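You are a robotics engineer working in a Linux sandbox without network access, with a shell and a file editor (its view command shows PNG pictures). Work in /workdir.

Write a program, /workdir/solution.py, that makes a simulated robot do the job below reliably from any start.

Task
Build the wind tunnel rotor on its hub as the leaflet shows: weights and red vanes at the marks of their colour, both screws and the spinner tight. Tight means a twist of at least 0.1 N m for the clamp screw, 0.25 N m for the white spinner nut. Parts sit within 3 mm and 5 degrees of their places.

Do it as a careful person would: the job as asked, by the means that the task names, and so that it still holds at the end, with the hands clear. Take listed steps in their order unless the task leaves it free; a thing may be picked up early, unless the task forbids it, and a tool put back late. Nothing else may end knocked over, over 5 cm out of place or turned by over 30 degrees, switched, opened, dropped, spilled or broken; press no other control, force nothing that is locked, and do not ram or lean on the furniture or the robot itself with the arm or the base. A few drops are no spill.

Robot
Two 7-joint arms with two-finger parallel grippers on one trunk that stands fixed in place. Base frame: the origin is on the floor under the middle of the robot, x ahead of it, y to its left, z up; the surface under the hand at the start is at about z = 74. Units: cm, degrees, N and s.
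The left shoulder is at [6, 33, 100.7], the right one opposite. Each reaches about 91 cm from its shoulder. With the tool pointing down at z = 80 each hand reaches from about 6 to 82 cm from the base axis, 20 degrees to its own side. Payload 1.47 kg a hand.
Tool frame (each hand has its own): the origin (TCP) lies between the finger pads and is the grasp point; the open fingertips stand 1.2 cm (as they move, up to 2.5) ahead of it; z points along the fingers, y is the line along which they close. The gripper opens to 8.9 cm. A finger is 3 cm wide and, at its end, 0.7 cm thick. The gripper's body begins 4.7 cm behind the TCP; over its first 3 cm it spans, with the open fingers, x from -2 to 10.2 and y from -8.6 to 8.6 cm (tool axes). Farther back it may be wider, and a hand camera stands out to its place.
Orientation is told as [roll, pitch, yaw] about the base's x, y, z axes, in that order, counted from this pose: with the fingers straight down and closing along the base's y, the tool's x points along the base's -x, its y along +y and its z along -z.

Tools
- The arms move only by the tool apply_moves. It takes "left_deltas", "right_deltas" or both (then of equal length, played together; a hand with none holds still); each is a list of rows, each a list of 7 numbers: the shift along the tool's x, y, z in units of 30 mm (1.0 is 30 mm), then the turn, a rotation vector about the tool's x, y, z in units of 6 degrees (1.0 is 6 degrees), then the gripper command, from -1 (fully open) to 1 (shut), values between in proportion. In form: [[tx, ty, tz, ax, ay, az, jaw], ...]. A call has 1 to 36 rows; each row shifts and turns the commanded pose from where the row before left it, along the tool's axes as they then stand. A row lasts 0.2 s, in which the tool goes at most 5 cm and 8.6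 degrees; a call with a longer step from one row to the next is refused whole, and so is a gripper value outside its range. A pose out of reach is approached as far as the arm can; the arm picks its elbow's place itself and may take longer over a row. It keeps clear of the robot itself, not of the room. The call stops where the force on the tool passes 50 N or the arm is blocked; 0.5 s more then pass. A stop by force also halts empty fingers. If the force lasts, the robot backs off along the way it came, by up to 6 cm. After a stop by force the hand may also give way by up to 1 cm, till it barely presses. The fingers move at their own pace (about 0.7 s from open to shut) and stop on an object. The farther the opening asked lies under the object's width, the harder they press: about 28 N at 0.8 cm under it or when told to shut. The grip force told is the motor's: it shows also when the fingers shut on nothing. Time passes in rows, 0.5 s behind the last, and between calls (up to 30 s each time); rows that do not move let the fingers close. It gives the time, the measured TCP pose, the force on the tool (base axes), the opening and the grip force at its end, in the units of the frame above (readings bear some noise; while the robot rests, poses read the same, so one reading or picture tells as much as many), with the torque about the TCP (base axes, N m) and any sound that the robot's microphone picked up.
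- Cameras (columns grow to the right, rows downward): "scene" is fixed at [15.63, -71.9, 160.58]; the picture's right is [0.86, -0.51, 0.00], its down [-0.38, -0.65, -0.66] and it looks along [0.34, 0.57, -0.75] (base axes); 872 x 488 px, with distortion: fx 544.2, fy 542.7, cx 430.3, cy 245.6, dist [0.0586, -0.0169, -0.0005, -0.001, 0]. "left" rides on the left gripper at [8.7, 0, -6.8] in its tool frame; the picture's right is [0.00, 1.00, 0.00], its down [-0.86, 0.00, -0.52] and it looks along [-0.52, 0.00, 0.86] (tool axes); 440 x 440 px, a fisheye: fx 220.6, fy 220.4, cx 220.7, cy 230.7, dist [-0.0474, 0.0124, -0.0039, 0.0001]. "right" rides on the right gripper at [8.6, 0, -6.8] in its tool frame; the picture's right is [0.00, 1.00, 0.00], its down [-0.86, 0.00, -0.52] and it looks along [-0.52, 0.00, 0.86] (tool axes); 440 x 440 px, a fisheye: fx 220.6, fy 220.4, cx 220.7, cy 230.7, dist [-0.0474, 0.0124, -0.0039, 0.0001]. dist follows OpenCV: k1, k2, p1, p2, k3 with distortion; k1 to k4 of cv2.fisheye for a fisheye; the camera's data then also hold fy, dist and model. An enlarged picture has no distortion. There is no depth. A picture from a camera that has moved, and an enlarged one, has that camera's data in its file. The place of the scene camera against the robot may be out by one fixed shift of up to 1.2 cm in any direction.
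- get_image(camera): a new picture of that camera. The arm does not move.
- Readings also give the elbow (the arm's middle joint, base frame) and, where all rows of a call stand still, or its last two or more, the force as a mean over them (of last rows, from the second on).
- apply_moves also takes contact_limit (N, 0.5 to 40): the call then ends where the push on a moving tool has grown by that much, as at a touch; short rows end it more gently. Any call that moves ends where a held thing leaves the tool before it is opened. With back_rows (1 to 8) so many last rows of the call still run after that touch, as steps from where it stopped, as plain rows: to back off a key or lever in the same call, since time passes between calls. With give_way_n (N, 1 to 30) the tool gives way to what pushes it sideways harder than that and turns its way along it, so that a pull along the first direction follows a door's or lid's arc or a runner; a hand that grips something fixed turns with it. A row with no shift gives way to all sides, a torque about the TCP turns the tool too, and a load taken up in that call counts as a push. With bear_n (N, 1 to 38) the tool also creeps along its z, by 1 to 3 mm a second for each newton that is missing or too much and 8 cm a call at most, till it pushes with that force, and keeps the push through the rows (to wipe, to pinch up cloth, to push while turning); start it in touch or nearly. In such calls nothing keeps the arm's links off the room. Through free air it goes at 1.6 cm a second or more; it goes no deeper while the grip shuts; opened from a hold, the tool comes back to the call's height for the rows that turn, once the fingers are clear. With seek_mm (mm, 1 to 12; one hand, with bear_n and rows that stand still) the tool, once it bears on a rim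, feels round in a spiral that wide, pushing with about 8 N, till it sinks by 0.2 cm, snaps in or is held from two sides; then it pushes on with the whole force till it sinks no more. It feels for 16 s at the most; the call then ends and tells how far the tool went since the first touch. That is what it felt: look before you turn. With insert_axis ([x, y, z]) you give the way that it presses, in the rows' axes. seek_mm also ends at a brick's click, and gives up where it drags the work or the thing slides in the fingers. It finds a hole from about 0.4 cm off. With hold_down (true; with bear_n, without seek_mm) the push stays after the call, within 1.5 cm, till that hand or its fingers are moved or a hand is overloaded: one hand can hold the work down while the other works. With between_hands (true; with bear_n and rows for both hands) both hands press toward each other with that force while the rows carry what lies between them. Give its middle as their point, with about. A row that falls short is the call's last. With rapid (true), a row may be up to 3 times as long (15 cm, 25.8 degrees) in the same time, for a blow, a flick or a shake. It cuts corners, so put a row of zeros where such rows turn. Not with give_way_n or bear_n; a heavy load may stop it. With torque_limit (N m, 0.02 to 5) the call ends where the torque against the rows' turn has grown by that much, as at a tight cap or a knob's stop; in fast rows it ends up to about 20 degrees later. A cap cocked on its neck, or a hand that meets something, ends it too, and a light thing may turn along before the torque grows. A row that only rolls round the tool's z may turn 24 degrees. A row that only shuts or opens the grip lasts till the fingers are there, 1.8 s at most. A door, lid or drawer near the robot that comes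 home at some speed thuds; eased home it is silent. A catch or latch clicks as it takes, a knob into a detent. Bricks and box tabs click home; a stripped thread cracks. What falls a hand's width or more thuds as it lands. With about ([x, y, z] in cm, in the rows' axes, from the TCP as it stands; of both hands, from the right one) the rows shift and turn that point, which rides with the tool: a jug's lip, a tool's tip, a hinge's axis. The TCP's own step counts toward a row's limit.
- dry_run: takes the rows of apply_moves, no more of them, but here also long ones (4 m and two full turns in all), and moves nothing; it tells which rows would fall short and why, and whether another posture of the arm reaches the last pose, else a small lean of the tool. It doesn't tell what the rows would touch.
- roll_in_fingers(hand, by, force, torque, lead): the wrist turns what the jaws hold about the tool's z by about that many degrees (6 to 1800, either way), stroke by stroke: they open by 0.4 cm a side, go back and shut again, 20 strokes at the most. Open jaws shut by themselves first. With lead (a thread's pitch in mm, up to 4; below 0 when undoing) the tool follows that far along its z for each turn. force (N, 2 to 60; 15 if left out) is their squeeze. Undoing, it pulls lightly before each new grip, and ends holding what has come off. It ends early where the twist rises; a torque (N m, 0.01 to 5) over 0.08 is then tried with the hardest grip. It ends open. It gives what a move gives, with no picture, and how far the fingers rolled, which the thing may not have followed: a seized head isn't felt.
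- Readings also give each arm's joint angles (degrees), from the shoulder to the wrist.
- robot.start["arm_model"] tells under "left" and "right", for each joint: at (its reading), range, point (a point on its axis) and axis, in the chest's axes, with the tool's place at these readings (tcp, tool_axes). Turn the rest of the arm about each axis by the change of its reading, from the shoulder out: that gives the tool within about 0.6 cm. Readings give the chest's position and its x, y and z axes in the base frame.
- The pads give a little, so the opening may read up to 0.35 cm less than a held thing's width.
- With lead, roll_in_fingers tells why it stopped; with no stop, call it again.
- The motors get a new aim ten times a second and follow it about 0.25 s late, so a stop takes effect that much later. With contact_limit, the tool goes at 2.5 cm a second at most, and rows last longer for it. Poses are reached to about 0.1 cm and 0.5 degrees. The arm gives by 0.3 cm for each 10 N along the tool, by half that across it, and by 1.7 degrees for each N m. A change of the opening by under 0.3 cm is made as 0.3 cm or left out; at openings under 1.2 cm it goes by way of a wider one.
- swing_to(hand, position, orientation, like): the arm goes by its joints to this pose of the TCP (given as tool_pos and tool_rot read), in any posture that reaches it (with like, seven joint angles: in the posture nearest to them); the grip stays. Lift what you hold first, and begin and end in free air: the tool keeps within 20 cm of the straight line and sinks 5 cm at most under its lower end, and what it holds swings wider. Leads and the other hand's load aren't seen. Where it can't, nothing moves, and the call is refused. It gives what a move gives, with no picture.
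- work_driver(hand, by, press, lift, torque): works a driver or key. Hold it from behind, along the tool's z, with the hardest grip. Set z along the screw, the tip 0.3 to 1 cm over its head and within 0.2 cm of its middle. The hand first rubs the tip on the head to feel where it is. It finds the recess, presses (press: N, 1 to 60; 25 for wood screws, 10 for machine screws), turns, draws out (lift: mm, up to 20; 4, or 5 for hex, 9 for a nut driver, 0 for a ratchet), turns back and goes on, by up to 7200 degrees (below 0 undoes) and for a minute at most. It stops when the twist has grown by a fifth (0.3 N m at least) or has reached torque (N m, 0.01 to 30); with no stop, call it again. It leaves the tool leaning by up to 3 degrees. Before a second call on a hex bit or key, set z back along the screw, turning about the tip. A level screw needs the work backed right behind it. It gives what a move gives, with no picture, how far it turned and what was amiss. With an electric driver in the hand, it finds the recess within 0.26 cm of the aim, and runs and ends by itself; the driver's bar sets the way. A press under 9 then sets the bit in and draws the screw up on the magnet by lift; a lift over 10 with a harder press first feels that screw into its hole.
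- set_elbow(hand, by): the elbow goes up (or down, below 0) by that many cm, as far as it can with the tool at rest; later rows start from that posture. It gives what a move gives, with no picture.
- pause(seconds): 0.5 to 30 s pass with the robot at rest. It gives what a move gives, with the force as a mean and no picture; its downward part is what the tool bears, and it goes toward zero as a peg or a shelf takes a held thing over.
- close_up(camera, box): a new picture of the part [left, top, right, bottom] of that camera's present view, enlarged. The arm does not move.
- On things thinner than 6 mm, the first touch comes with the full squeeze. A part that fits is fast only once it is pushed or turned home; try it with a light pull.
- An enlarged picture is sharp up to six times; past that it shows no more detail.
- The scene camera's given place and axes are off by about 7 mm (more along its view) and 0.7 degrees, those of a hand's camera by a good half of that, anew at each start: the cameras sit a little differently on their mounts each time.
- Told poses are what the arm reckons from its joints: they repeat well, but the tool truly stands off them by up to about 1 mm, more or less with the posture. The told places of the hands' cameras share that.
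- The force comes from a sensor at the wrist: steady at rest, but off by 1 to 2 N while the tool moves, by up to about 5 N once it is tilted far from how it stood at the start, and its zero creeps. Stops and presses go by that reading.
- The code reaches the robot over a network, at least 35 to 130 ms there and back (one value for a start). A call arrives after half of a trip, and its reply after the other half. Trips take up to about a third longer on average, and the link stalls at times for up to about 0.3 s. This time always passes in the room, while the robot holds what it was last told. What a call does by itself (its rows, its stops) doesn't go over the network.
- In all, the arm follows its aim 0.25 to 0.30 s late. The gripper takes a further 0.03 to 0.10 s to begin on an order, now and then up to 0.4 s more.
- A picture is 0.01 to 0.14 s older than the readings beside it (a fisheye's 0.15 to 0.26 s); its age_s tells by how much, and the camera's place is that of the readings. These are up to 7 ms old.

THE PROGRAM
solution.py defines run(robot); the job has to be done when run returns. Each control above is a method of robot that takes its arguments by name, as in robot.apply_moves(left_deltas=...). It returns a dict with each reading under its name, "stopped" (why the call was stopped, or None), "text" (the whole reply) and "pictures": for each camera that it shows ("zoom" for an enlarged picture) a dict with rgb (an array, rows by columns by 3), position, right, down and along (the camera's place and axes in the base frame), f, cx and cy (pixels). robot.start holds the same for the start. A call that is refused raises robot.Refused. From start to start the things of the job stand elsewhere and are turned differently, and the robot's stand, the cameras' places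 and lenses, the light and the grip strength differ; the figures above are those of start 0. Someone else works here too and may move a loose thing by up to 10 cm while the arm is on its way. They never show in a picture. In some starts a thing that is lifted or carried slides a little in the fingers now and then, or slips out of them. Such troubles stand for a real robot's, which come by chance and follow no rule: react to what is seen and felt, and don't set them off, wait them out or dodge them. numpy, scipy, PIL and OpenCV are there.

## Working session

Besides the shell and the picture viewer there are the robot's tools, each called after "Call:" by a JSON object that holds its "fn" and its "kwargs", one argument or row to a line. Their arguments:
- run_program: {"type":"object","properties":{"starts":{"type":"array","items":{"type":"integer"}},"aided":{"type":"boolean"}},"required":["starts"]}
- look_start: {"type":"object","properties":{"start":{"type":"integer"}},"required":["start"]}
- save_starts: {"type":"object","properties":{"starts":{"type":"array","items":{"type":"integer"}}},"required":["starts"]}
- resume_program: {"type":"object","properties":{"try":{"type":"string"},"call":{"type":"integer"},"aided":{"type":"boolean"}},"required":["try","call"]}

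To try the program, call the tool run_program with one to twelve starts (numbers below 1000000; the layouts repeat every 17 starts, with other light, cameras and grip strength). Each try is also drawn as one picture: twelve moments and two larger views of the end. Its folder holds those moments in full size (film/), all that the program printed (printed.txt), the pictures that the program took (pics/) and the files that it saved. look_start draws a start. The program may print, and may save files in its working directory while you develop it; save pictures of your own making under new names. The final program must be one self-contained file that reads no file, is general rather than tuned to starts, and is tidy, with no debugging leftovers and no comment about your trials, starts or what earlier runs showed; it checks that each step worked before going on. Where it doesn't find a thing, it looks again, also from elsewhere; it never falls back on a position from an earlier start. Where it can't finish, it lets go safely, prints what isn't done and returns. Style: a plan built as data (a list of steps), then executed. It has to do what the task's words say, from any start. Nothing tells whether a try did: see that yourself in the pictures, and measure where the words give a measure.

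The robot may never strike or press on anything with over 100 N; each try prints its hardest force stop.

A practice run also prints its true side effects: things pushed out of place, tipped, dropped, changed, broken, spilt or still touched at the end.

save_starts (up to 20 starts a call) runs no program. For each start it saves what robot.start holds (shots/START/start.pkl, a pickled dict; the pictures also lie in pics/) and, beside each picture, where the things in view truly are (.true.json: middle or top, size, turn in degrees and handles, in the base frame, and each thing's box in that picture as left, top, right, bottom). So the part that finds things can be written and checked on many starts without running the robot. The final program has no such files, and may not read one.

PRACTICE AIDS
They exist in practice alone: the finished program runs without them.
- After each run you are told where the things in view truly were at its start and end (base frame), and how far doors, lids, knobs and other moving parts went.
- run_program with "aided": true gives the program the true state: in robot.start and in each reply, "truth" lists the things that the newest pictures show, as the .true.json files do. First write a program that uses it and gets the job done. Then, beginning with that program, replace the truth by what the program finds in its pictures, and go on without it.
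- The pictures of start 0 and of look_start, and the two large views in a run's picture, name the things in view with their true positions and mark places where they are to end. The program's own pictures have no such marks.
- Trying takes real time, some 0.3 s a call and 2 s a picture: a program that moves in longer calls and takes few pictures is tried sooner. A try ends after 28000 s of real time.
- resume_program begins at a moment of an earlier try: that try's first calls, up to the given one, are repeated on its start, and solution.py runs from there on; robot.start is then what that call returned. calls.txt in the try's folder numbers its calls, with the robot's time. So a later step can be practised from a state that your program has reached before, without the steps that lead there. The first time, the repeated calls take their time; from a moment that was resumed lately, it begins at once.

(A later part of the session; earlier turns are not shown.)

```bash
cd /workdir; cat src/27_world* src/28_kinds* src/30_arm*
```

```text
# ------------------------------------------------------- things, clearance

def planes_of(piece):
    return np.unique(np.round(ConvexHull(piece).equations, 3), axis=0)


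def middle_of(pieces):
    corners = np.vstack(pieces)
    return (corners.min(0) + corners.max(0)) / 2


def skin(pieces, spacing, extra=0.0):
    """Points all over these pieces; the fourth column is the extra room that each asks for."""
    points = []
    for piece in pieces:
        for a, b, c in piece[ConvexHull(piece).simplices]:
            n = math.ceil(max(norm(b - a), norm(c - a), norm(c - b)) / spacing)
            u, v = np.array([(i, j) for i in range(n + 1) for j in range(n + 1 - i)]).T / n
            points.append(a + np.outer(u, b - a) + np.outer(v, c - a))
    points = np.vstack([*pieces, *points])
    points = points[np.unique(np.round(points / (0.7 * spacing)), axis=0, return_index=True)[1]]
    return np.c_[points, np.full(len(points), extra)]


def carried(where, points):
    return np.c_[put(where, points[:, :3]), points[:, 3]]


class Kind:
    """A sort of thing.

    colour: what it is spotted by. features: the (shape, colour) pairs that its pose is fitted
    by. rests: the (roll, pitch) angles at which it can lie. mark: the part of it that shows
    its colour as it stands, if not the whole. alike: the turns that leave it looking the same.
    """

    def __init__(self, name, shape, colour=None, features=None, rests=((0, 0),), mark=None, alike=None):
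        self.name, self.shape, self.colour = name, shape, colour
        self.features = features or [(shape, colour)]
        self.mark = mark or shape
        self.alike = alike or [np.eye(4)]
        self.round = len(self.alike) > 2
        self.corners = np.vstack(shape)
        self.middle = middle_of(shape)
        self.radius = float(np.linalg.norm(self.corners - self.middle, axis=1).max())
        self.solids = [(planes_of(p), p.min(0), p.max(0)) for p in shape]
        self.rests = [self.settled(turn(y=pitch) @ turn(x=roll)) for roll, pitch in rests]

    def settled(self, where, floor=BENCH):
        """This pose, raised or lowered till the thing stands on the floor given."""
        return moved(where, (floor - put(where, self.corners)[:, 2].min()) * EZ)

    def marked(self, where):
        return placed(where, self.mark if tilt_of(where) < 10 else self.shape)

    def skin(self):
        return skin(self.shape, 0.4 + self.radius / 20)


class Thing:
    """A thing at its place. It is sure once its pose is known well enough to plan a grip by."""

    def __init__(self, kind, where, quality=1.0, sure=False):
        self.kind, self.where, self.quality, self.sure = kind, where, quality, sure
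        self.fitted = self.tight = self.shut_in = False

    @property
    def middle(self):
        return put(self.where, self.kind.middle)

    @property
    def corners(self):
        return put(self.where, self.kind.corners)

    @property
    def pieces(self):
        return placed(self.where, self.kind.shape)

    def distance(self, points, most):
        """The least distance from these points to the thing, told up to most."""
        span = most + points[:, 3].max()
        near = points[np.linalg.norm(points[:, :3] - self.middle, axis=1) < self.kind.radius + span]
        local = put(inv(self.where), near[:, :3])
        for planes, low, high in self.kind.solids if len(near) else ():
            k = ((local > low - span) & (local < high + span)).all(1)
            if k.any():
                most = min(most, ((local[k] @ planes[:, :3].T + planes[:, 3]).max(1) - near[k, 3]).min())
        return float(most)

    def hides(self, points, eye):
        """Which of these points lie in the thing, or behind it as seen from the eye."""
        hidden = np.zeros(len(points), bool)
        sight = points - eye
        aside = np.linalg.norm(np.cross(sight, self.middle - eye), axis=1) / np.linalg.norm(sight, axis=1)
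        if aside.min() < self.kind.radius:
            local = put(inv(self.where), np.vstack([eye, points]))
            for planes, _, _ in self.kind.solids:
                out = local @ planes[:, :3].T + planes[:, 3] + 0.04
                crossing = out[1:] / np.where(np.abs(out[1:] - out[0]) < 1e-9, 1e-9, out[1:] - out[0])
                enter = np.where(out[1:] > 0, np.where(out[0] > 0, 2, crossing), 0).max(1)
                leave = np.where((out[0] > 0) & (out[1:] <= 0), crossing, 1).min(1)
                hidden |= (enter < leave) & (out[0] > 0).any()
        return hidden


def clearance(things, points, poses, most=1.0, enough=-9.0, floor=BENCH):
    """The least distance from the things and the floor to points carried through the poses.

    The search ends as soon as it falls under enough.
    """
    middles = [thing.middle for thing in things]
    for where in poses:
        world = carried(where, points)
        low, high = (world[:, :3] - world[:, 3:]).min(0), (world[:, :3] + world[:, 3:]).max(0)
        most = min(most, low[2] - floor)
        for thing, middle in zip(things, middles):
            if most >= enough and norm(middle - np.clip(middle, low, high)) < thing.kind.radius + most:
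                most = thing.distance(world, most)
        if most < enough:
            break
    return most


@functools.lru_cache(maxsize=None)
def hand(opening):
    """The gripper at this opening."""
    p = finger_pieces(opening)
    kind = Kind("hand", p + HAND_BODY)
    kind.skin = np.vstack([skin(p[0:2] + p[3:5], 0.45), skin([p[2], p[5]], 0.9, 0.25), skin(HAND_BODY, 1.3, 0.45)])
    return kind


# ------------------------------------------------------ the sorts of things

BOTH_WAYS = [np.eye(4), turn(z=180)]
ROUND = [turn(z=angle) for angle in range(0, 360, 15)]
STANDING_OR_LYING = ((0, 0), (0, 90))
VANE_RESTS = ((-75.5, -3.1), (0, 14), (90, -8), (125, 0), (170, 2))


def reversible(length):
    return ROUND + [shift(z=length) @ turn(x=180) @ spin for spin in ROUND]


def circle(radius, x=0.0, y=0.0, z=0.0):
    return lathe((radius, z)) + (x, y, 0)


FOREARM = Kind("forearm", FOREARM_SHAPE)
HUB = Kind("hub", [HUB_BODY, put(turn(z=-22.5), box(-7.5, 7.5, -7.5, 7.5, -HUB_HEIGHT, -5.0)),
                   lathe((5.5, -5.4), (5.5, -2.4), sides=12), *SHAFT, *(POST + place for place in POSTS)],
           "steel", HUB_MARKS)
ROTOR = Kind("rotor", [lathe((SWEEP, -0.6), (SWEEP, 2.0))])
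SHEET = np.vstack([box(0, 0, -21.1, 21.1, 0, 0), box(14.3, 14.3, -21.1, 21.1, 26.3, 26.3)])
LEAFLET = Kind("leaflet", [np.vstack([SHEET, box(-0.3, 18.7, -21.3, 21.3, 0, 0)])], "print",
               [([SHEET], "print"), ([SHEET], "any")], mark=[box(0, 6, -21, 21, 0, 0)])
TRAY_HOLES = {"weight": [(x, -2.1, 0.8) for x in (-6.3, -2.1, 2.1, 6.3)],
              "pin": [(x, 2.1, 0.7) for x in (-6.3, -2.1)], "screw": [(x, 2.1, 0.38) for x in (2.1, 6.3)]}
TRAY_KIND = Kind("tray", TRAY, "wood", [(TRAY, "wood"), (
    [circle(r, x, y, TRAY_HEIGHT) for holes in TRAY_HOLES.values() for x, y, r in holes], "any")])
RACK_KIND = Kind("rack", RACK, "not bench", [(RACK, "wood"), ([box(-1.7, 1.7, -16.8, 16.8, 2.6, 2.6)], "any")])
STAND_KIND = Kind("stand", STAND, "wood", [(STAND, "wood"), (placed(IN_STAND, [DRIVER_BODY]), "orange")])
DRIVER = Kind("driver", DRIVER_SHAPE, "orange", [([DRIVER_BODY], "orange"), ([BIT_TIP], "any")],
              rests=((90, 0),), mark=[box(-2.1, 2.1, -2.1, 2.1, 22.1, 22.1)])
BLUE_WEIGHT = Kind("blue weight", WEIGHT, "blue", rests=STANDING_OR_LYING, alike=reversible(2.8))
BRASS_WEIGHT = Kind("brass weight", WEIGHT, "yellow", None, STANDING_OR_LYING, [circle(0.7, z=2.7)], reversible(2.8))
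DOWEL = Kind("dowel pin", PIN, "metal", [(PIN, "any")], STANDING_OR_LYING, [circle(0.55, z=4.4)], reversible(4.4))
RED_VANE = Kind("red vane", VANE, "red", rests=VANE_RESTS)
BLACK_VANE = Kind("black vane", VANE, "black", rests=VANE_RESTS)
VANES = (RED_VANE, BLACK_VANE)
DISC_HOLES = [circle(r, s * x, s * y, 0.2) for s in (1, -1) for r, x, y in ((0.38, 3.6, 0), (0.7, 0, 3.6))]
CLAMP = Kind("clamp disc", DISC, "white", [(DISC, "steel"), (DISC_HOLES, "any")], alike=BOTH_WAYS)
CLAMP_SCREW = Kind("screw", SCREW, "metal", [(SCREW, "any")], rests=((0, 75),), alike=ROUND)
YELLOW = Kind("yellow ring", YELLOW_RING, "yellow", alike=ROUND)
GREEN = Kind("green ring", GREEN_RING, "green", alike=ROUND)
NUT = Kind("spinner", SPINNER, "white", [(SPINNER, "any")], rests=((0, 106), (0, 0)), alike=ROUND)

# The places in the tray and the rack where each sort of part is kept.
SLOTS = {kind: (TRAY_KIND, [shift(x, y, z) for x, y, _ in TRAY_HOLES[holes]])
         for kind, holes, z in ((BLUE_WEIGHT, "weight", 0.6), (BRASS_WEIGHT, "weight", 0.6), (DOWEL, "pin", 0.6),
                                (CLAMP_SCREW, "screw", 1.12))}
SLOTS[RED_VANE] = SLOTS[BLACK_VANE] = (RACK_KIND, RACK_SLOTS)
SLOTS[DRIVER] = (STAND_KIND, [IN_STAND @ turn(z=spin) for spin in (0, -28, 28)])
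PLAY_IN_SLOT = {DRIVER: (0.4, 0.4, 0, 0, 0, 8), CLAMP_SCREW: (0.1, 0.1, 0.15, 0, 0, 0)}
# The heights of the tops that a part may fall onto, and the spots on them that could be taken for a part.
LEDGES = {TRAY_KIND: TRAY_HEIGHT, RACK_KIND: RACK_HEIGHT, HUB: 0, CLAMP: DISC_THICKNESS}
SOCKET = box(-1.1, 1.1, -0.7, 0.7, 0, 0)
SPOTS = {TRAY_KIND: [circle(r, x, y) for holes in TRAY_HOLES.values() for x, y, r in holes],
         RACK_KIND: [SOCKET + slot[1, 3] * EY for slot in RACK_SLOTS],
         HUB: [*HUB_MARKS[0][0], *RED_MARKS, *(circle(0.8) + place for place in PIN_HOLES),
               *(put(socket, SOCKET) for socket in SOCKETS)],
         CLAMP: [hole * (1, 1, 0) for hole in DISC_HOLES]}
# The turns that a thing's colour alone, seen from above, does not tell apart.
SPINS = {LEAFLET: (0, 180), TRAY_KIND: (0, 180), RACK_KIND: (0, 180), CLAMP_SCREW: range(0, 360, 60),
         CLAMP: range(0, 180, 12)}
STOCK = ((LEAFLET, 1), (CLAMP, 1), (RACK_KIND, 1), (TRAY_KIND, 1), (YELLOW, 1), (GREEN, 1), (RED_VANE, 2),
         (BLACK_VANE, 6), (NUT, 1), (BLUE_WEIGHT, 2), (BRASS_WEIGHT, 2), (DOWEL, 2), (CLAMP_SCREW, 2))


# ------------------------------------------------------------------ an arm

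def line(start, goal, step=3.0):
    """The poses of a straight path, one for each row."""
    far, angle = gap(start, goal)
    n = max(1, math.ceil(max(far / step, angle / min(8.0, 3 * step + 1))))
    return [between(start, goal, k / n) for k in range(1, n + 1)]


def through(corners, step):
    """The poses of a path that goes straight from corner to corner."""
    return [where for a, b in zip(corners, corners[1:]) if gap(a, b)[0] > 1e-6 for where in line(a, b, step)]


class Arm:
    """One arm with its gripper and camera."""

    def __init__(self, robot, name):
        start = robot.start
        self.robot, self.name, self.reading = robot, name, start
        self.side = 1.0 if name == "left" else -1.0
        chest = pose(start["chest position"], np.array(start["chest axes"], float).T)
        self.chain = Chain(start["arm_model"][name], chest)
        self.home = upright((33, 45 * self.side, 114), 180 + 20 * self.side)
        self.aim, self.opening = self.pose, FULL_OPENING
        self.lens = start["pictures"][name]
        self.mount, self.fix = inv(self.pose) @ View(self.lens).told, np.eye(4)
        self.balance = np.ones(3, np.float32)
        self.hub = None                     # the hub's pose as this arm reckons it
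        self.load, self.grip = None, None   # what it holds, and how

    def read(self, what):
        return np.array(self.reading[f"{self.name}_{what}"], float)

    @property
    def pose(self):
        r = Rotation.from_euler("xyz", self.read("tool_rot"), degrees=True).as_matrix()
        return pose(self.read("tool_pos"), r @ DOWN)

    @property
    def width(self):
        return float(self.read("gripper_width"))

    @property
    def joints(self):
        return self.read("joint angles")

    @property
    def camera(self):
        """The camera's pose in the tool's frame."""
        return self.mount @ self.fix

    @property
    def skin(self):
        """Points on the hand and on its load, in the tool's frame."""
        points = hand(round(max(self.width, self.opening), 1)).skin
        return np.vstack([points, carried(inv(self.grip.tool), self.load.kind.skin)]) if self.load else points

    @property
    def bulk(self):
        """The hand, its load and the forearm, as things that the other arm has to avoid."""
        return [Thing(hand(round(self.width, 1)), self.pose), Thing(FOREARM, self.chain.forearm(self.joints)),
                *([self.load] if self.load else [])]

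    def bearing(self, point):
        return heading(np.asarray(point) - self.chain.shoulder)

    def posture(self, goal):
        """Joint angles for this pose if it is within easy reach, else None."""
        q = self.chain.solve(goal)
        return q if q is not None and abs(q[6]) < 160 else None

    def has_strayed(self):
        """Whether the joints have drifted far from the posture that the plans count on."""
        q = self.chain.solve(self.aim)
        return q is not None and np.abs(q - self.joints).max() > 60

    # Moving.

    def follow(self, path, **options):
        """Plays a list of poses. Returns why it was stopped, or None."""
        jaw = float(np.clip(1 - 2 * self.opening / FULL_OPENING, -1, 1))
        for i in range(0, len(path), 36):
            part = path[i:i + 36]
            steps = [inv(a) @ b for a, b in zip([self.aim] + part, part)]
            rows = [[*map(float, step[:3, 3] / 3), *map(float, rotv(step) / 6), jaw] for step in steps]
            self.reading = self.robot.apply_moves(**{self.name + "_deltas": rows}, **options)
            stopped = self.reading["stopped"]
            self.aim = self.pose if stopped else part[-1]
            self.keep_track()
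            if stopped:
                return stopped
        return None

    def keep_track(self):
        """Notes where the load is now, or that it is gone."""
        if self.load:
            self.load.where = self.pose @ inv(self.grip.tool)
            if self.width < 0.4 * self.grip.width:
                thing, self.load = self.load, None
                thing.sure = False
                raise Trouble(f"the {thing.kind.name} slipped out of the {self.name} hand")

    def call(self, control, **arguments):
        """Runs one of the robot's own routines with this hand. Returns its report."""
        self.reading = getattr(self.robot, control)(hand=self.name, **arguments)
        self.aim = self.pose
        self.keep_track()
        return self.reading["text"]

    def go(self, path, within=0.3):
        """Moves through free air, and corrects the end till it is within so many cm."""
        goal, idle = path[-1], self.read("force")
        for _ in range(4):
            if self.follow(path + [goal]) or norm(self.read("force") - idle) > 10:
                self.relax()
                raise Trouble(f"the {self.name} arm met something on its way")
            far, angle = gap(self.pose, goal)
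            self.aim = between(self.aim, self.pose, 1.0 if far > 0.2 or angle > 1 else 0.6)
            if far < within and angle < 0.4 + 4 * within:
                return
            path = line(self.aim, goal)
        if far > within + 0.3 or angle > 3:
            raise Trouble(f"the {self.name} arm fell {far:.1f} cm and {angle:.0f} degrees short")

    def move(self, goal, step=3.0, within=0.3):
        self.go(line(self.aim, goal, step), within)

    def feel(self, goal, force=4.0, step=0.4, via=None):
        """Moves toward the goal till it touches something. Returns how far short it ended."""
        via = between(self.aim, goal, 0.1) if via is None else via
        way = unit(goal[:3, 3] - via[:3, 3])
        self.follow(line(self.aim, via, step) + line(via, goal, step) + [goal], contact_limit=force)
        return float((goal[:3, 3] - self.pose[:3, 3]) @ way)

    def sink(self, height, gently=False):
        """Goes straight down till it touches something. Returns how far above this height that was."""
        beyond, force, step = (0.12, 2.5, 0.1) if gently else (0.7, 4.0, 0.3)
        self.feel(moved(self.aim, (height - beyond - self.aim[2, 3]) * EZ), force, step)
        return self.pose[2, 3] - height

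    def relax(self):
        """Ends a push: a move that is stopped at once takes the arm's aim back to where it stands."""
        self.follow([moved(self.aim, 0.4 * unit(self.read("force")))], contact_limit=1)
        self.aim = self.pose

    def push(self, height, force):
        """Presses down till the tool is at this height or bears this force. Returns the height reached.

        The arm gives sideways under the load; that is made up for, so that the push stays straight.
        What sticks under the full force is rocked a little, as it may be cocked in its hole.
        """
        start, idle, sways = self.pose, self.read("force"), [0, 45]
        for _ in range(30):
            load = self.read("force") - idle
            stuck = load[2] > force - 2
            if self.pose[2, 3] < height or stuck and not sways:
                break
            step = (start - self.pose)[:3, 3] + 0.03 * load
            step[2] = -min(0.35, (force - load[2]) / 25)
            path = line(self.aim, moved(self.aim, step), 0.12)
            if stuck:
                first, end = sways.pop(), path[-1]
                path += through([end, *(moved(end, ray(first + a, 0.15)) for a in (0, 180, 90, 270)), end], 0.1)
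            if self.follow(path):
                break
        reached = self.pose[2, 3]
        self.follow(line(self.aim, between(self.aim, self.pose, 0.85), 0.5))
        self.relax()
        return reached

    def seek(self, radius):
        """Feels round for a hole under the load."""
        down = self.aim[:3, :3].T @ -EZ
        if not self.follow([self.aim] * 3, bear_n=8, seek_mm=10 * radius, insert_axis=down.tolist()):
            self.relax()

    def open(self, opening):
        self.opening = min(opening, FULL_OPENING)
        self.follow([self.aim] * 3)

    def glide(self, start, goal, step=3.0):
        """A straight path on which the wrist turns the way that its joints allow."""
        q0, q1 = self.joints, self.chain.solve(goal, margin=0)
        if q1 is None:
            return line(start, goal, step)
        e0, e1 = (rotv(inv(self.chain.forward(q)[0]) @ p) for q, p in ((q0, start), (q1, goal)))
        fine = [start]
        for s in np.linspace(0, 1, 13)[1:]:
            r = self.chain.forward(q0 + (q1 - q0) * s)[0][:3, :3] @ rotm(e0 + (e1 - e0) * s)
            fine += line(fine[-1], pose(start[:3, 3] * (1 - s) + goal[:3, 3] * s, r), 0.4)
        rows = [start]
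        for here, after in zip(fine[1:], fine[2:]):
            far, angle = gap(rows[-1], after)
            if far > step or angle > 8.3:
                rows.append(here)
        return rows[1:] + [goal]

    def swing(self, goal):
        """Goes by the joints, into the posture that the plans count on."""
        q = self.posture(goal)
        if np.abs(q - self.joints).max() > 15:
            angles = Rotation.from_matrix(goal[:3, :3] @ DOWN).as_euler("xyz", degrees=True)
            with contextlib.suppress(self.robot.Refused):
                self.call("swing_to", position=goal[:3, 3].tolist(), orientation=angles.tolist(), like=q.tolist())

    # Looking.

    def close_up(self, points, border=0.0):
        """An enlarged picture that holds these points and a border (cm) round them."""
        c = put(inv(self.pose @ self.camera), np.atleast_2d(points))
        depth = np.maximum(c[:, 2:], 1.0)
        low, high = ((c[:, :2] - border) / depth).min(0), ((c[:, :2] + border) / depth).max(0)
        part = self.box_for(np.clip((low + high) / 2, -1.1, 1.1), np.clip((high - low).max() / 2, 0.165, 1.2))
        view = View(self.robot.close_up(camera=self.name, box=part)["pictures"]["zoom"], self.fix)
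        view.balance, view.tool = self.balance, view.told @ inv(self.mount)
        view.fingers = placed(view.tool, finger_pieces(self.width) + [PALM])
        return view

    def box_for(self, middle, half):
        """The part of the fisheye picture whose enlargement is this square of the image plane."""
        lens, s, one = self.lens, np.linspace(-1, 1, 9), np.ones(9)

        def side(x, y):
            xy = middle + half * np.c_[x, y]
            r = np.maximum(np.linalg.norm(xy, axis=1, keepdims=True), 1e-9)
            bent = sum(k * np.arctan(r) ** (2 * i + 1) for i, k in enumerate([1, *lens["dist"]]))
            return xy * bent / r * (lens["f"], lens["fy"]) + (lens["cx"], lens["cy"])
        low = np.array([side(-one, s)[:, 0].max(), side(s, -one)[:, 1].max()])
        high = np.array([side(one, s)[:, 0].min(), side(s, one)[:, 1].min()])
        centre, last = (low + high) / 2, np.array(lens["rgb"].shape[1::-1]) - 1
        corners = np.clip([np.minimum(low, centre - 12), np.maximum(high, centre + 12)], 0, last)
        return [int(round(v)) for v in corners.ravel()]

    def viewpoints(self, target, toward, distance):
        """Tool poses that put the camera at this distance from the target, the likeliest first.

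        toward is the wanted direction from the target to the camera.
        """
        bearing, choices = self.bearing(target), []
        leans = [(0, 0), *itertools.product((15, 30, 45), range(0, 360, 45))]
        for (lean, aside), spin in itertools.product(leans, range(-135, 136, 15)):
            r = rotm(ray(bearing + aside - 90, lean)) @ rotm((0, 0, bearing + 180 + spin)) @ DOWN
            for sight in (12, 22, 32):
                look = rotm((0, -sight, 0)) @ EZ
                miss = math.degrees(math.acos(np.clip(-(r @ look) @ unit(toward), -1, 1)))
                cost = miss + 0.4 * lean - 4 * (r[:, 0] @ self.aim[:3, 0])
                choices.append((cost, pose(target - r @ (self.camera[:3, 3] + look * distance), r)))
        return [where for _, where in sorted(choices, key=lambda c: c[0])]
```

```bash
cd /workdir; cat src/40_find* src/45_grips*
```

```text
# ---------------------------------------------------------- finding things

class Survey:
    """Views of one area, laid over each other as seen from above."""

    CELL = 0.25

    def __init__(self, views, low, high, known=(), floor=BENCH):
        if not views:
            raise Lost("no camera gets a view of the place")
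        self.views, self.low, self.floor = views, np.array(low, float), floor
        self.size = tuple(int(n) for n in (np.array(high) - low) / self.CELL)
        self.weights = []
        for view in views:
            pixels = np.stack(np.meshgrid(*(np.arange(n) for n in view.size)), -1)
            steep = np.maximum(-view.rays(pixels)[..., 2], 0) ** 8
            self.weights.append(steep.astype(np.float32))
        self.cover(known)
        self.bare = self.bench = np.ones(self.size[::-1], np.uint8)

    def find_bench(self):
        """Marks where the bench is, and where it is bare."""
        other, seen = self.plan("not bench", BENCH)
        bare = cv2.morphologyEx(np.uint8((other < 0.3) * seen), cv2.MORPH_OPEN, np.ones((5, 5)))
        count, labels, stats, _ = cv2.connectedComponentsWithStats(bare)
        if count < 2:
            raise Lost("the bench is not to be seen")
        self.bare = np.uint8(labels == 1 + np.argmax(stats[1:, cv2.CC_STAT_AREA]))
        top = cv2.fillConvexPoly(0 * bare, cv2.convexHull(cv2.findNonZero(self.bare)), 1)
        self.bench = cv2.erode(top, np.ones((7, 7)))
        return self

    def rule_out(self, place, radius):
        """Notes that the bench is not free round this place."""
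        cv2.circle(self.bench, self.cells(place).tolist(), int(radius / self.CELL), 0, -1)

    def cover(self, things):
        """Leaves out what the fingers and these things hide; of wooden things, only their holes."""
        pieces = [piece for thing in things if thing.kind not in (TRAY_KIND, RACK_KIND) for piece in thing.pieces]
        for thing in (t for t in things if t.kind in LEDGES):
            pieces += placed(thing.where @ shift(z=LEDGES[thing.kind] + 0.1), SPOTS[thing.kind])
        pieces = [piece for piece in pieces if piece[:, 2].max() > self.floor + 0.05]
        for view, weight in zip(self.views, self.weights):
            weight[cv2.dilate(silhouette(view, pieces + view.fingers), np.ones((5, 5), np.uint8)) > 0] = 0

    def plan(self, colour, z):
        """How much each cell at this height has the colour, and whether it was seen."""
        total, weights = 0.0, 1e-9
        cells = np.array([[self.CELL, 0, self.low[0]], [0, self.CELL, self.low[1]], [0, 0, z], [0, 0, 1]])
        for view, weight in zip(self.views, self.weights):
            lens = np.array([[view.f[0], 0, view.centre[0]], [0, view.f[1], view.centre[1]], [0, 0, 1]])
            weight = weight * (1 - 0.99 * channel(view, "glare")) if colour == "yellow" else weight
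            both = cv2.warpPerspective(cv2.merge([channel(view, colour) * weight, weight]),
                                       lens @ inv(view.pose)[:3] @ cells, self.size,
                                       flags=cv2.INTER_LINEAR | cv2.WARP_INVERSE_MAP)
            total, weights = total + both[..., 0], weights + both[..., 1]
        return total / weights, (weights > 1e-3).astype(np.float32)

    def point(self, column, row, z=BENCH):
        return np.array([*(self.low + self.CELL * np.array([column, row])), z])

    def cells(self, points):
        return np.round((np.asarray(points)[..., :2] - self.low) / self.CELL).astype(np.int32)

    def peaks(self, plan, z, apart):
        """The high values of a plan and their places, the highest first."""
        plan = plan.copy()
        while True:
            row, column = np.unravel_index(plan.argmax(), plan.shape)
            yield float(plan[row, column]), self.point(column, row, z)
            cv2.circle(plan, (int(column), int(row)), int(apart / self.CELL), 0, -1)

    def stencil(self, pieces, radius):
        n = int(radius / self.CELL)
        mask = np.zeros((2 * n + 1, 2 * n + 1), np.uint8)
        for piece in pieces:
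            corners = piece[:, :2] / self.CELL + n
            cv2.fillConvexPoly(mask, np.round(corners[hull_of(corners)] * 16).astype(np.int32), 1, shift=4)
        return mask

    def matches(self, kind, rest, most, least=0.2):
        """The places where a thing that lies this way may be: (score, pose), the best first."""
        mark = kind.marked(rest)
        middle = middle_of(mark)
        reach = np.linalg.norm((np.vstack(mark) - middle)[:, :2], axis=1).max()
        colour, seen = self.plan(kind.colour, middle[2])
        around = colour = colour + 0.3 * (1 - seen)
        if kind.colour == "metal" and self.floor == BENCH:
            # Shadows look like metal too, but have no bare bench round them.
            around = np.maximum(colour, 1.5 * self.plan("clutter", middle[2])[0] + 1 - seen)
        rim = cv2.getStructuringElement(cv2.MORPH_ELLIPSE, (2 * int(2.5 + reach / 4) + 1,) * 2)
        circular = kind is CLAMP or kind.round and tilt_of(rest) < 1
        yaws = np.arange(0, 360, 360 if circular else min(30, round(45 / reach)))
        best, best_yaw = np.zeros_like(colour), np.zeros_like(colour)
        for yaw in yaws:
            inside = self.stencil(placed(turn(z=yaw) @ pose(-middle), mark), reach + 2.5)
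            band = cv2.dilate(inside, rim) - inside
            score = cv2.filter2D(colour, -1, inside / inside.sum()) - cv2.filter2D(around, -1, band / band.sum())
            best_yaw[score > best] = yaw
            best = np.maximum(best, score)
        peaks = itertools.islice(self.peaks(best * self.bench, middle[2], 1.2 + 0.3 * reach), most)
        return [(score, pose(place) @ turn(z=best_yaw.T[tuple(self.cells(place))]) @ pose(-middle) @ rest)
                for score, place in peaks if score > least]


def spot_hub(survey):
    """The best match for the hub's coloured marks: (score up to 1, pose)."""
    top = BENCH + HUB_HEIGHT
    red, vivid, white = (survey.plan(colour, top)[0] for colour in ("red", "vivid", "white"))
    face = survey.stencil([HUB_BODY], 9).astype(np.float32)
    best = (0.0, None)
    for yaw in range(-90, 90, 5):
        score = cv2.filter2D(white, -1, face / face.sum())
        for plan, (shape, _) in zip((vivid, red), HUB_MARKS):
            marks = survey.stencil(placed(turn(z=yaw), shape), 9)
            score *= np.maximum(cv2.filter2D(plan, -1, (1.2 * marks - 0.2 * face) / marks.sum()), 0)
        score, place = next(survey.peaks(score, top, 1))
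        if score > best[0]:
            best = (score, pose(place) @ turn(z=yaw))
    return best


def best_views(views, point, most=3):
    """The views that show this point best."""
    def merit(view):
        off = np.abs(view.project(point) / view.size - 0.5).max()
        return unit(view.eye - point)[2] - 2 * max(off - 0.3, 0)
    return sorted((v for v in views if v.shows(v.project(point), 5)), key=merit, reverse=True)[:most]


def presence(views, colour, pieces):
    """How much of this colour the views show where these pieces are."""
    shares = [cv2.mean(channel(view, colour), silhouette(view, pieces))[0]
              for view in best_views(views, middle_of(pieces))]
    return float(np.mean(shares)) if shares else 0.0


def grain(views, thing, known):
    """How much fine pattern, such as a thread's, there is on a thing in the view that shows least of it."""
    grains = []
    for view in best_views(views, thing.middle):
        scale, light = view.scale(thing.middle), np.log(tints(view)[3] + 0.1)
        inside = cv2.erode(silhouette(view, thing.pieces), np.ones((int(0.25 * scale),) * 2)) > 0
        if inside.any() and exposure([view], thing, known) > 0.7:
            fine, coarse = (cv2.GaussianBlur(light, (0, 0), blur * scale) for blur in (0.012, 0.05))
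            grains.append(np.median(np.abs(fine - coarse)[inside]))
    return min(grains, default=0.0)


def exposure(views, thing, known):
    """The share of a thing that the known ones do not hide in these views."""
    points = put(thing.where, thing.kind.skin[:, :3])
    return float(np.mean([~np.any([other.hides(points, view.eye) for other in known], 0) for view in views] or 0))


def weigh(views, kind, guess, freedom, search, known):
    """The thing that fits these views best near the guess, with a quality from 0 to 1."""
    mark = kind.marked(guess)
    clear = [view for view in best_views(views, middle_of(mark), 4)
             if kind is not BRASS_WEIGHT or presence([view], "glare", mark) < 0.5]
    views = best_views(clear or views, middle_of(mark))
    where, share = fit(views, kind.features, guess, freedom, 0.35, search, known)
    return Thing(kind, where, share * min(1.0, 2 * presence(views, kind.colour, kind.marked(where))))


def is_new(thing, known):
    return all(norm(thing.middle - other.middle) > 0.5 + 0.5 * min(thing.kind.radius, other.kind.radius)
               for other in known if other.kind.radius < 2 * thing.kind.radius)


def is_at_rest(thing, known):
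    """Whether a thing lies on something, and is not a round part that is sunk into it."""
    def room(things):
        return clearance(things, thing.kind.skin, [thing.where])
    return room(known) < 0.7 and not (thing.kind.round and room([t for t in known if t.kind in LEDGES]) < -0.5)


def in_holders(survey, kind, known, seats=()):
    """What may be parts of this kind at their places in the tray or the rack, or in these seats."""
    holder, slots = SLOTS.get(kind, (None, []))
    places = [*seats, *(thing.where @ slot for thing in known if thing.kind is holder for slot in slots)]
    freedom = PLAY_IN_SLOT.get(kind, (0.1, 0.1, 0, 0, 0, 0 if kind.round else 2))
    return [weigh(survey.views, kind, where, freedom, 0, known) for where in places
            if is_new(Thing(kind, where), known) and presence(survey.views, kind.colour, kind.marked(where)) > 0.2]


def lying_near(views, kind, guess, known, propped):
    """The thing that lies near the guess, flat or propped up by something."""
    freedom = (1, 1, 2, 15, 15, 15) if propped else (1, 1, 0, 0, 0, 10)
    search = 2.0 if propped else 2.5 if kind is LEAFLET else 0.6
    thing = weigh(views, kind, guess, freedom, search, known)
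    in_sight = min(1.0, 0.3 + 1.4 * exposure(best_views(views, thing.middle), thing, known))
    thing.quality = (thing.quality * in_sight - 0.08 * propped) * is_at_rest(thing, known)
    return thing


def lying_about(survey, kind, known, propped=False):
    """What may be things of this kind lying on the survey's floor."""
    matches = [match for rest in kind.rests for match in survey.matches(kind, kind.settled(rest, survey.floor), 3)]
    things = []
    for (score, where), spin in itertools.product(matches, SPINS.get(kind, (0,))):
        centre = pose(middle_of(kind.marked(where)))
        where = centre @ turn(z=spin) @ inv(centre) @ where
        faces_away = kind is LEAFLET and where[:2, 0] @ unit(where[:2, 3]) < 0.4
        if score > 0.55 * max(s for s, _ in matches) and not faces_away and is_new(Thing(kind, where), known):
            things.append(lying_near(survey.views, kind, where, known, propped))
            things[-1].quality *= min(1.0, 0.3 + 1.3 * score)
    return things


def rolled_over(views, vane, known):
    """The other ways in which a vane may lie along the same line."""
    return [lying_near(views, vane.kind, vane.where @ BLADE_AXIS @ turn(x=roll) @ inv(BLADE_AXIS), known, True)
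            for roll in range(0, 360, 30)]


def on_ledges(views, kind, known):
    """What may be parts of this kind that have fallen onto the tray, the rack, the hub or the disc."""
    things = []
    for bearer in (t for t in known if t.kind in LEDGES and kind in GRIPS):
        seeing = [view for view in views if silhouette(view, bearer.pieces, 0.1).any()]
        middle, half = bearer.middle[:2], bearer.kind.radius + 2 * kind.radius
        if len(seeing) > 1:
            survey = Survey(seeing, middle - half, middle + half, known, bearer.where[2, 3] + LEDGES[bearer.kind])
            things += lying_about(survey, kind, known) + lying_about(survey, kind, known, propped=True)
    return things


def spot(survey, kind, count, known):
    """Up to count things of this kind that are not among the known ones."""
    found, maybe = [], in_holders(survey, kind, known)

    def accept(least, sure_from=0.45):
        before = len(found)
        for thing in sorted(maybe, key=lambda t: -t.quality):
            if len(found) < count and thing.quality > least and is_new(thing, known + found):
                thing.sure = thing.quality > sure_from and tilt_of(thing.where) < 1 and kind is not CLAMP
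                found.append(thing)
                survey.cover([thing])
        return len(found) > before

    accept(0.4)
    while len(found) < count:
        maybe += lying_about(survey, kind, known + found)
        if not accept(0.12 if kind is LEAFLET else 0.25):
            maybe += on_ledges(survey.views, kind, known + found)
            accept(0.3, sure_from=1)
            break
    return found


def identify(views, kind, place, known, seats):
    """The likeliest thing of this kind in close views of a place, or None."""
    half = kind.radius + 6
    survey = Survey(views, place[:2] - half, place[:2] + half, [t for t in known if t.kind is not HUB])
    best = Thing(kind, None, 0.0)
    for search in (lambda: in_holders(survey, kind, known, seats) + lying_about(survey, kind, known),
                   lambda: lying_about(survey, kind, known, propped=True) + on_ledges(views, kind, known),
                   lambda: rolled_over(views, best, known) if kind in VANES and best.quality else []):
        for thing in search() if best.quality < 0.75 else ():
            if kind.colour == "metal":      # any shadow looks a little like it
                thing.quality *= ramp(thing.quality, 0.2, 0.65)
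            if kind is CLAMP_SCREW and thing.quality > best.quality:
                thing.quality *= ramp(grain(views, thing, known), 0.015, 0.035)
            best = max(best, thing, key=lambda t: t.quality)
    return best if best.quality else None


def in_fingers(own, other, kind, guess, hide, askew=0.0):
    """Where a held thing is, by the views of the hand that holds it and of the other: (pose, share found).

    It may have slid along the pads and turned between them, and may meet them so many degrees askew.
    Of a screw its own hand sees too little, so it is placed across the other's line of sight only.
    """
    if kind is CLAMP_SCREW:
        return fit([other], kind.features, guess, (0.5, 0.5, 0, 2, 2, 2), 0.2, 0.6, hide, other.pose[:3, :3])
    views, pads, axes, best = [own, other], own.tool @ shift(z=1.5), own.tool[:3, :3], (guess, 0.0)
    freedom = (1, 0.1, 1, askew, 15, 4 if kind is CLAMP else askew)
    for angle, search in ((0, 0), (0, 0.8), *itertools.product((0, -12, 12, -26, 26, -45, 45), [1.8])):
        turned = pads @ turn(y=angle) @ inv(pads) @ guess
        for searched in (views, [other]) if search else (views,):
            where, _ = fit(searched, kind.features, turned, freedom, 0.35, search, hide, axes)
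            where, _ = fit(views, kind.features, where, freedom, 0.3, 0, hide, axes)
            share = np.mean([fit([view], kind.features, where, np.zeros(6), 0.1, 0, hide)[1] for view in views])
            best = max(best, (where, share - 0.02 * search - abs(angle) / 500), key=lambda found: found[1])
        if search and best[1] > (0.8 if kind.colour == "metal" else 0.65):
            break
    return best


# ------------------------------------------------------------------- grips

PAD = 1.55      # half a finger's width
SQUARE = (0, 90, 180, 270)
UPRIGHT, SLANTED, STEEP = (0,), (-20, 20, -40, 40), (-50, 50, -64, 64)


@dataclass(eq=False)
class Grip:
    tool: np.ndarray    # the tool's pose in the part's frame
    width: float        # what the fingers close on
    play: float         # how much wider they come down
    cost: float         # how much less this grip is liked than the best
    loose: bool = False     # whether the part may turn as the fingers close


def pinch(tips, along, closing, width, play=1.0, cost=0.0, pitches=(0,), senses=(1, -1)):
    """The grips, either way round, with the fingertips at this point.

    A pitched grip has the lower corner of each fingertip at the same depth.
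    """
    grips = []
    for sense, pitch in itertools.product(senses, pitches):
        y, z = sense * unit(closing), unit(along)
        corner = PAD * np.sign(pitch)
        tool = (pose(tips, np.column_stack([np.cross(y, z), y, z])) @ shift(x=-corner * (1 - abs(pitch) / 45))
                @ turn(y=pitch) @ shift(corner, 0, -tip_of(width)))
        grips.append(Grip(tool, width, play, cost + abs(pitch) / 10))
    return grips


def from_above(height, width, play, spins=(0,), pitches=(0, -20, 20, -40, 40), aside=0.0):
    """Grips down to this height, with the part so far from the middle of the pads."""
    return [grip for spin in spins for off in {aside, -aside}
            for grip in pinch(height * EZ + ray(spin + 90, off), -EZ, ray(spin), width, play, 0, pitches, (1,))]


def from_the_side(edge, beyond, width, roll=0):
    """Grips on a lying round part that leave it free above this edge."""
    side = shift(z=edge) @ turn(y=roll)
    return pinch(put(side, (beyond, 0, -PAD)), side[:3, 0], EY, width, 1.0)


def vane_side_grips():
    """Grips on a vane that lies on either side: by its tenon, across its root and by its blade."""
    grips = []
    for side in (1, -1):
        for edge, roll in ((0.4, 55), (0.4, 35), (0.4, 15), (0.4, 0), (0.7, -15), (1.0, -15), (0.95, -30), (1.4, -45)):
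            corner = shift(0, 0.25 * side, -edge) @ turn(x=side * roll)
            grips += pinch(put(corner, (0, 0, -PAD)), side * corner[:3, 1], EX, 1.8, 1.0, edge ** 2)
        for depth, roll in ((0.15, 0), (0.3, -15)):
            root = shift(-0.1, depth * side, -1.8) @ turn(x=side * roll) @ shift(z=1.6)
            grips += pinch(root[:3, 3], side * root[:3, 1], root[:3, 2], 3.2, 1.2, 0.8 - roll / 8,
                           (0, -20, 20, -35, 35))
        for x in (5.5, 7.3, 9.0):
            cut = shift(x, 0, 0.7) @ turn(x=blade_twist(x))
            grips += pinch(cut[:3, 3], side * cut[:3, 1], cut[:3, 2], 0.5, 1.0, x / 5, (0, -25, 25))
    return grips


def screw_head_grips():
    """Grips on a screw's head. The slanted ones end parallel to fingers that hold its shank."""
    edge = shift(z=SHANK + 0.03) @ turn(x=15)
    slanted = [grip for y in (0, 0.9) for grip in pinch(put(edge, y * EY), -edge[:3, 2], EX, 1.08, 1.0, 2.0)]
    return from_above(SHANK - 0.1, 1.08, 1.0, pitches=UPRIGHT, aside=0.35) + slanted


def driver_side_grips():
    """Slanted grips on the top of the driver, and grips from the side that leave its top free."""
    low = [grip for a in SQUARE for grip in pinch(ray(a, 1.6) + 13.5 * EZ, ray(a), ray(a + 90), 4.2, 1.8, 1)]
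    return low + from_above(17.6, 4.2, 1.8, SQUARE, (-20, 20, -35, 35, -50, 50))


# The grips by which a part is fitted, and others by which it can be lifted or handed over.
WEIGHT_GRIPS = (from_above(1.9, 1.4, 1.2, aside=0.4), from_the_side(1.3, 0.5, 1.4))
VANE_GRIPS = (pinch(0.3 * EZ, -EZ, EY, 1.8, 0.9, 0, (0, -20, 20), (-1,))
              + pinch(0.3 * EZ, -EZ, EY, 1.8, 0.9, 0.7, (0, -20, 20), (1,)), vane_side_grips())
GRIPS = {
    BLUE_WEIGHT: WEIGHT_GRIPS,
    BRASS_WEIGHT: WEIGHT_GRIPS,
    DOWEL: (from_above(3.15, 1.2, 1.2), from_the_side(2.5, 0.42, 1.2)),
    RED_VANE: VANE_GRIPS,
    BLACK_VANE: VANE_GRIPS,
    CLAMP: (from_above(0.65, 3.8, 1.2, range(0, 180, 30)), []),
    CLAMP_SCREW: (screw_head_grips(),
                  from_the_side(SHANK - 0.3, 0.42, 0.58, 15) + from_the_side(SHANK + 1.4, 0.65, 1.08, 15)),
    YELLOW: (from_above(0.35, 5.35, 1.4), []),
    GREEN: (from_above(0.3, 5.35, 1.4), []),
    NUT: (from_above(0.3, 5.35, 1.4, pitches=UPRIGHT),
          from_above(0.3, 5.35, 1.4, pitches=SLANTED)
          + from_the_side(2.2, 0.8, 5.35) + from_the_side(2.2, 0.8, 5.35, -16)),
    DRIVER: (from_above(16.4, 4.2, 1.8, SQUARE, UPRIGHT), driver_side_grips()),
}


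def loosely(frame, depth, width, play, spins=(0,)):
    """Loose grips at all slants. They come along the frame's x to this depth, and close along its y or spun from it."""
    return [replace(grip, loose=True) for spin in spins for grip in pinch(
        put(frame, depth * EX), frame[:3, 0], (frame @ turn(x=spin))[:3, 1], width, play, 1.5, (0, *STEEP, 25, -25))]


def vane_spare_grips():
    """Grips that meet a vane's faces askew: on its block from either end, across its root and on its blade."""
    grips = []
    for roll in (0, -20, 20):
        grips += loosely(shift(z=0.7) @ turn(x=roll) @ turn(y=90), 0.5, 1.8, 1.0 + abs(roll) / 30)
        grips += loosely(shift(z=0.4) @ turn(x=roll) @ turn(y=-90), 0.5, 1.8, 1.0 + abs(roll) / 30)
    for side in (1, -1):
        lying = turn(z=90 * side) @ turn(x=90)
        grips += loosely(shift(-0.1, 0, -0.2) @ turn(x=-15 * side) @ lying, 0.5, 3.2, 1.2)
        for x, roll in itertools.product((4.6, 7.6), (-45, -22, 22, 45)):
            frame = shift(x, 0, 0.7) @ turn(x=blade_twist(x)) @ shift(y=-0.8 * side) @ turn(x=roll) @ lying
            grips += loosely(frame, 0.8, 0.5, 1.0 + abs(roll) / 30)
    return grips


# Further grips, good enough to move a part out of a tight spot.
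SPARE_GRIPS = {
    **{kind: from_above(0.9, width, 1.2, pitches=STEEP) + loosely(shift(z=length / 2), 0.45, width, 1.0)
       + loosely(shift(z=length / 2), 0.45, length, 1.0, (90,))
       for kind, width, length in ((BLUE_WEIGHT, 1.4, 2.8), (BRASS_WEIGHT, 1.4, 2.8), (DOWEL, 1.2, 4.4))},
    **dict.fromkeys(VANES, vane_spare_grips()),
    **dict.fromkeys((YELLOW, GREEN, NUT), from_above(0.15, 5.35, 1.0, pitches=(0, -30, 30, *STEEP))),
    CLAMP: from_above(0.5, 3.8, 1.2, range(0, 180, 30), STEEP),
    CLAMP_SCREW: loosely(shift(z=1.0) @ turn(y=15), 0.5, 1.3, 1.2, range(0, 180, 30)),
    DRIVER: [],
}
```

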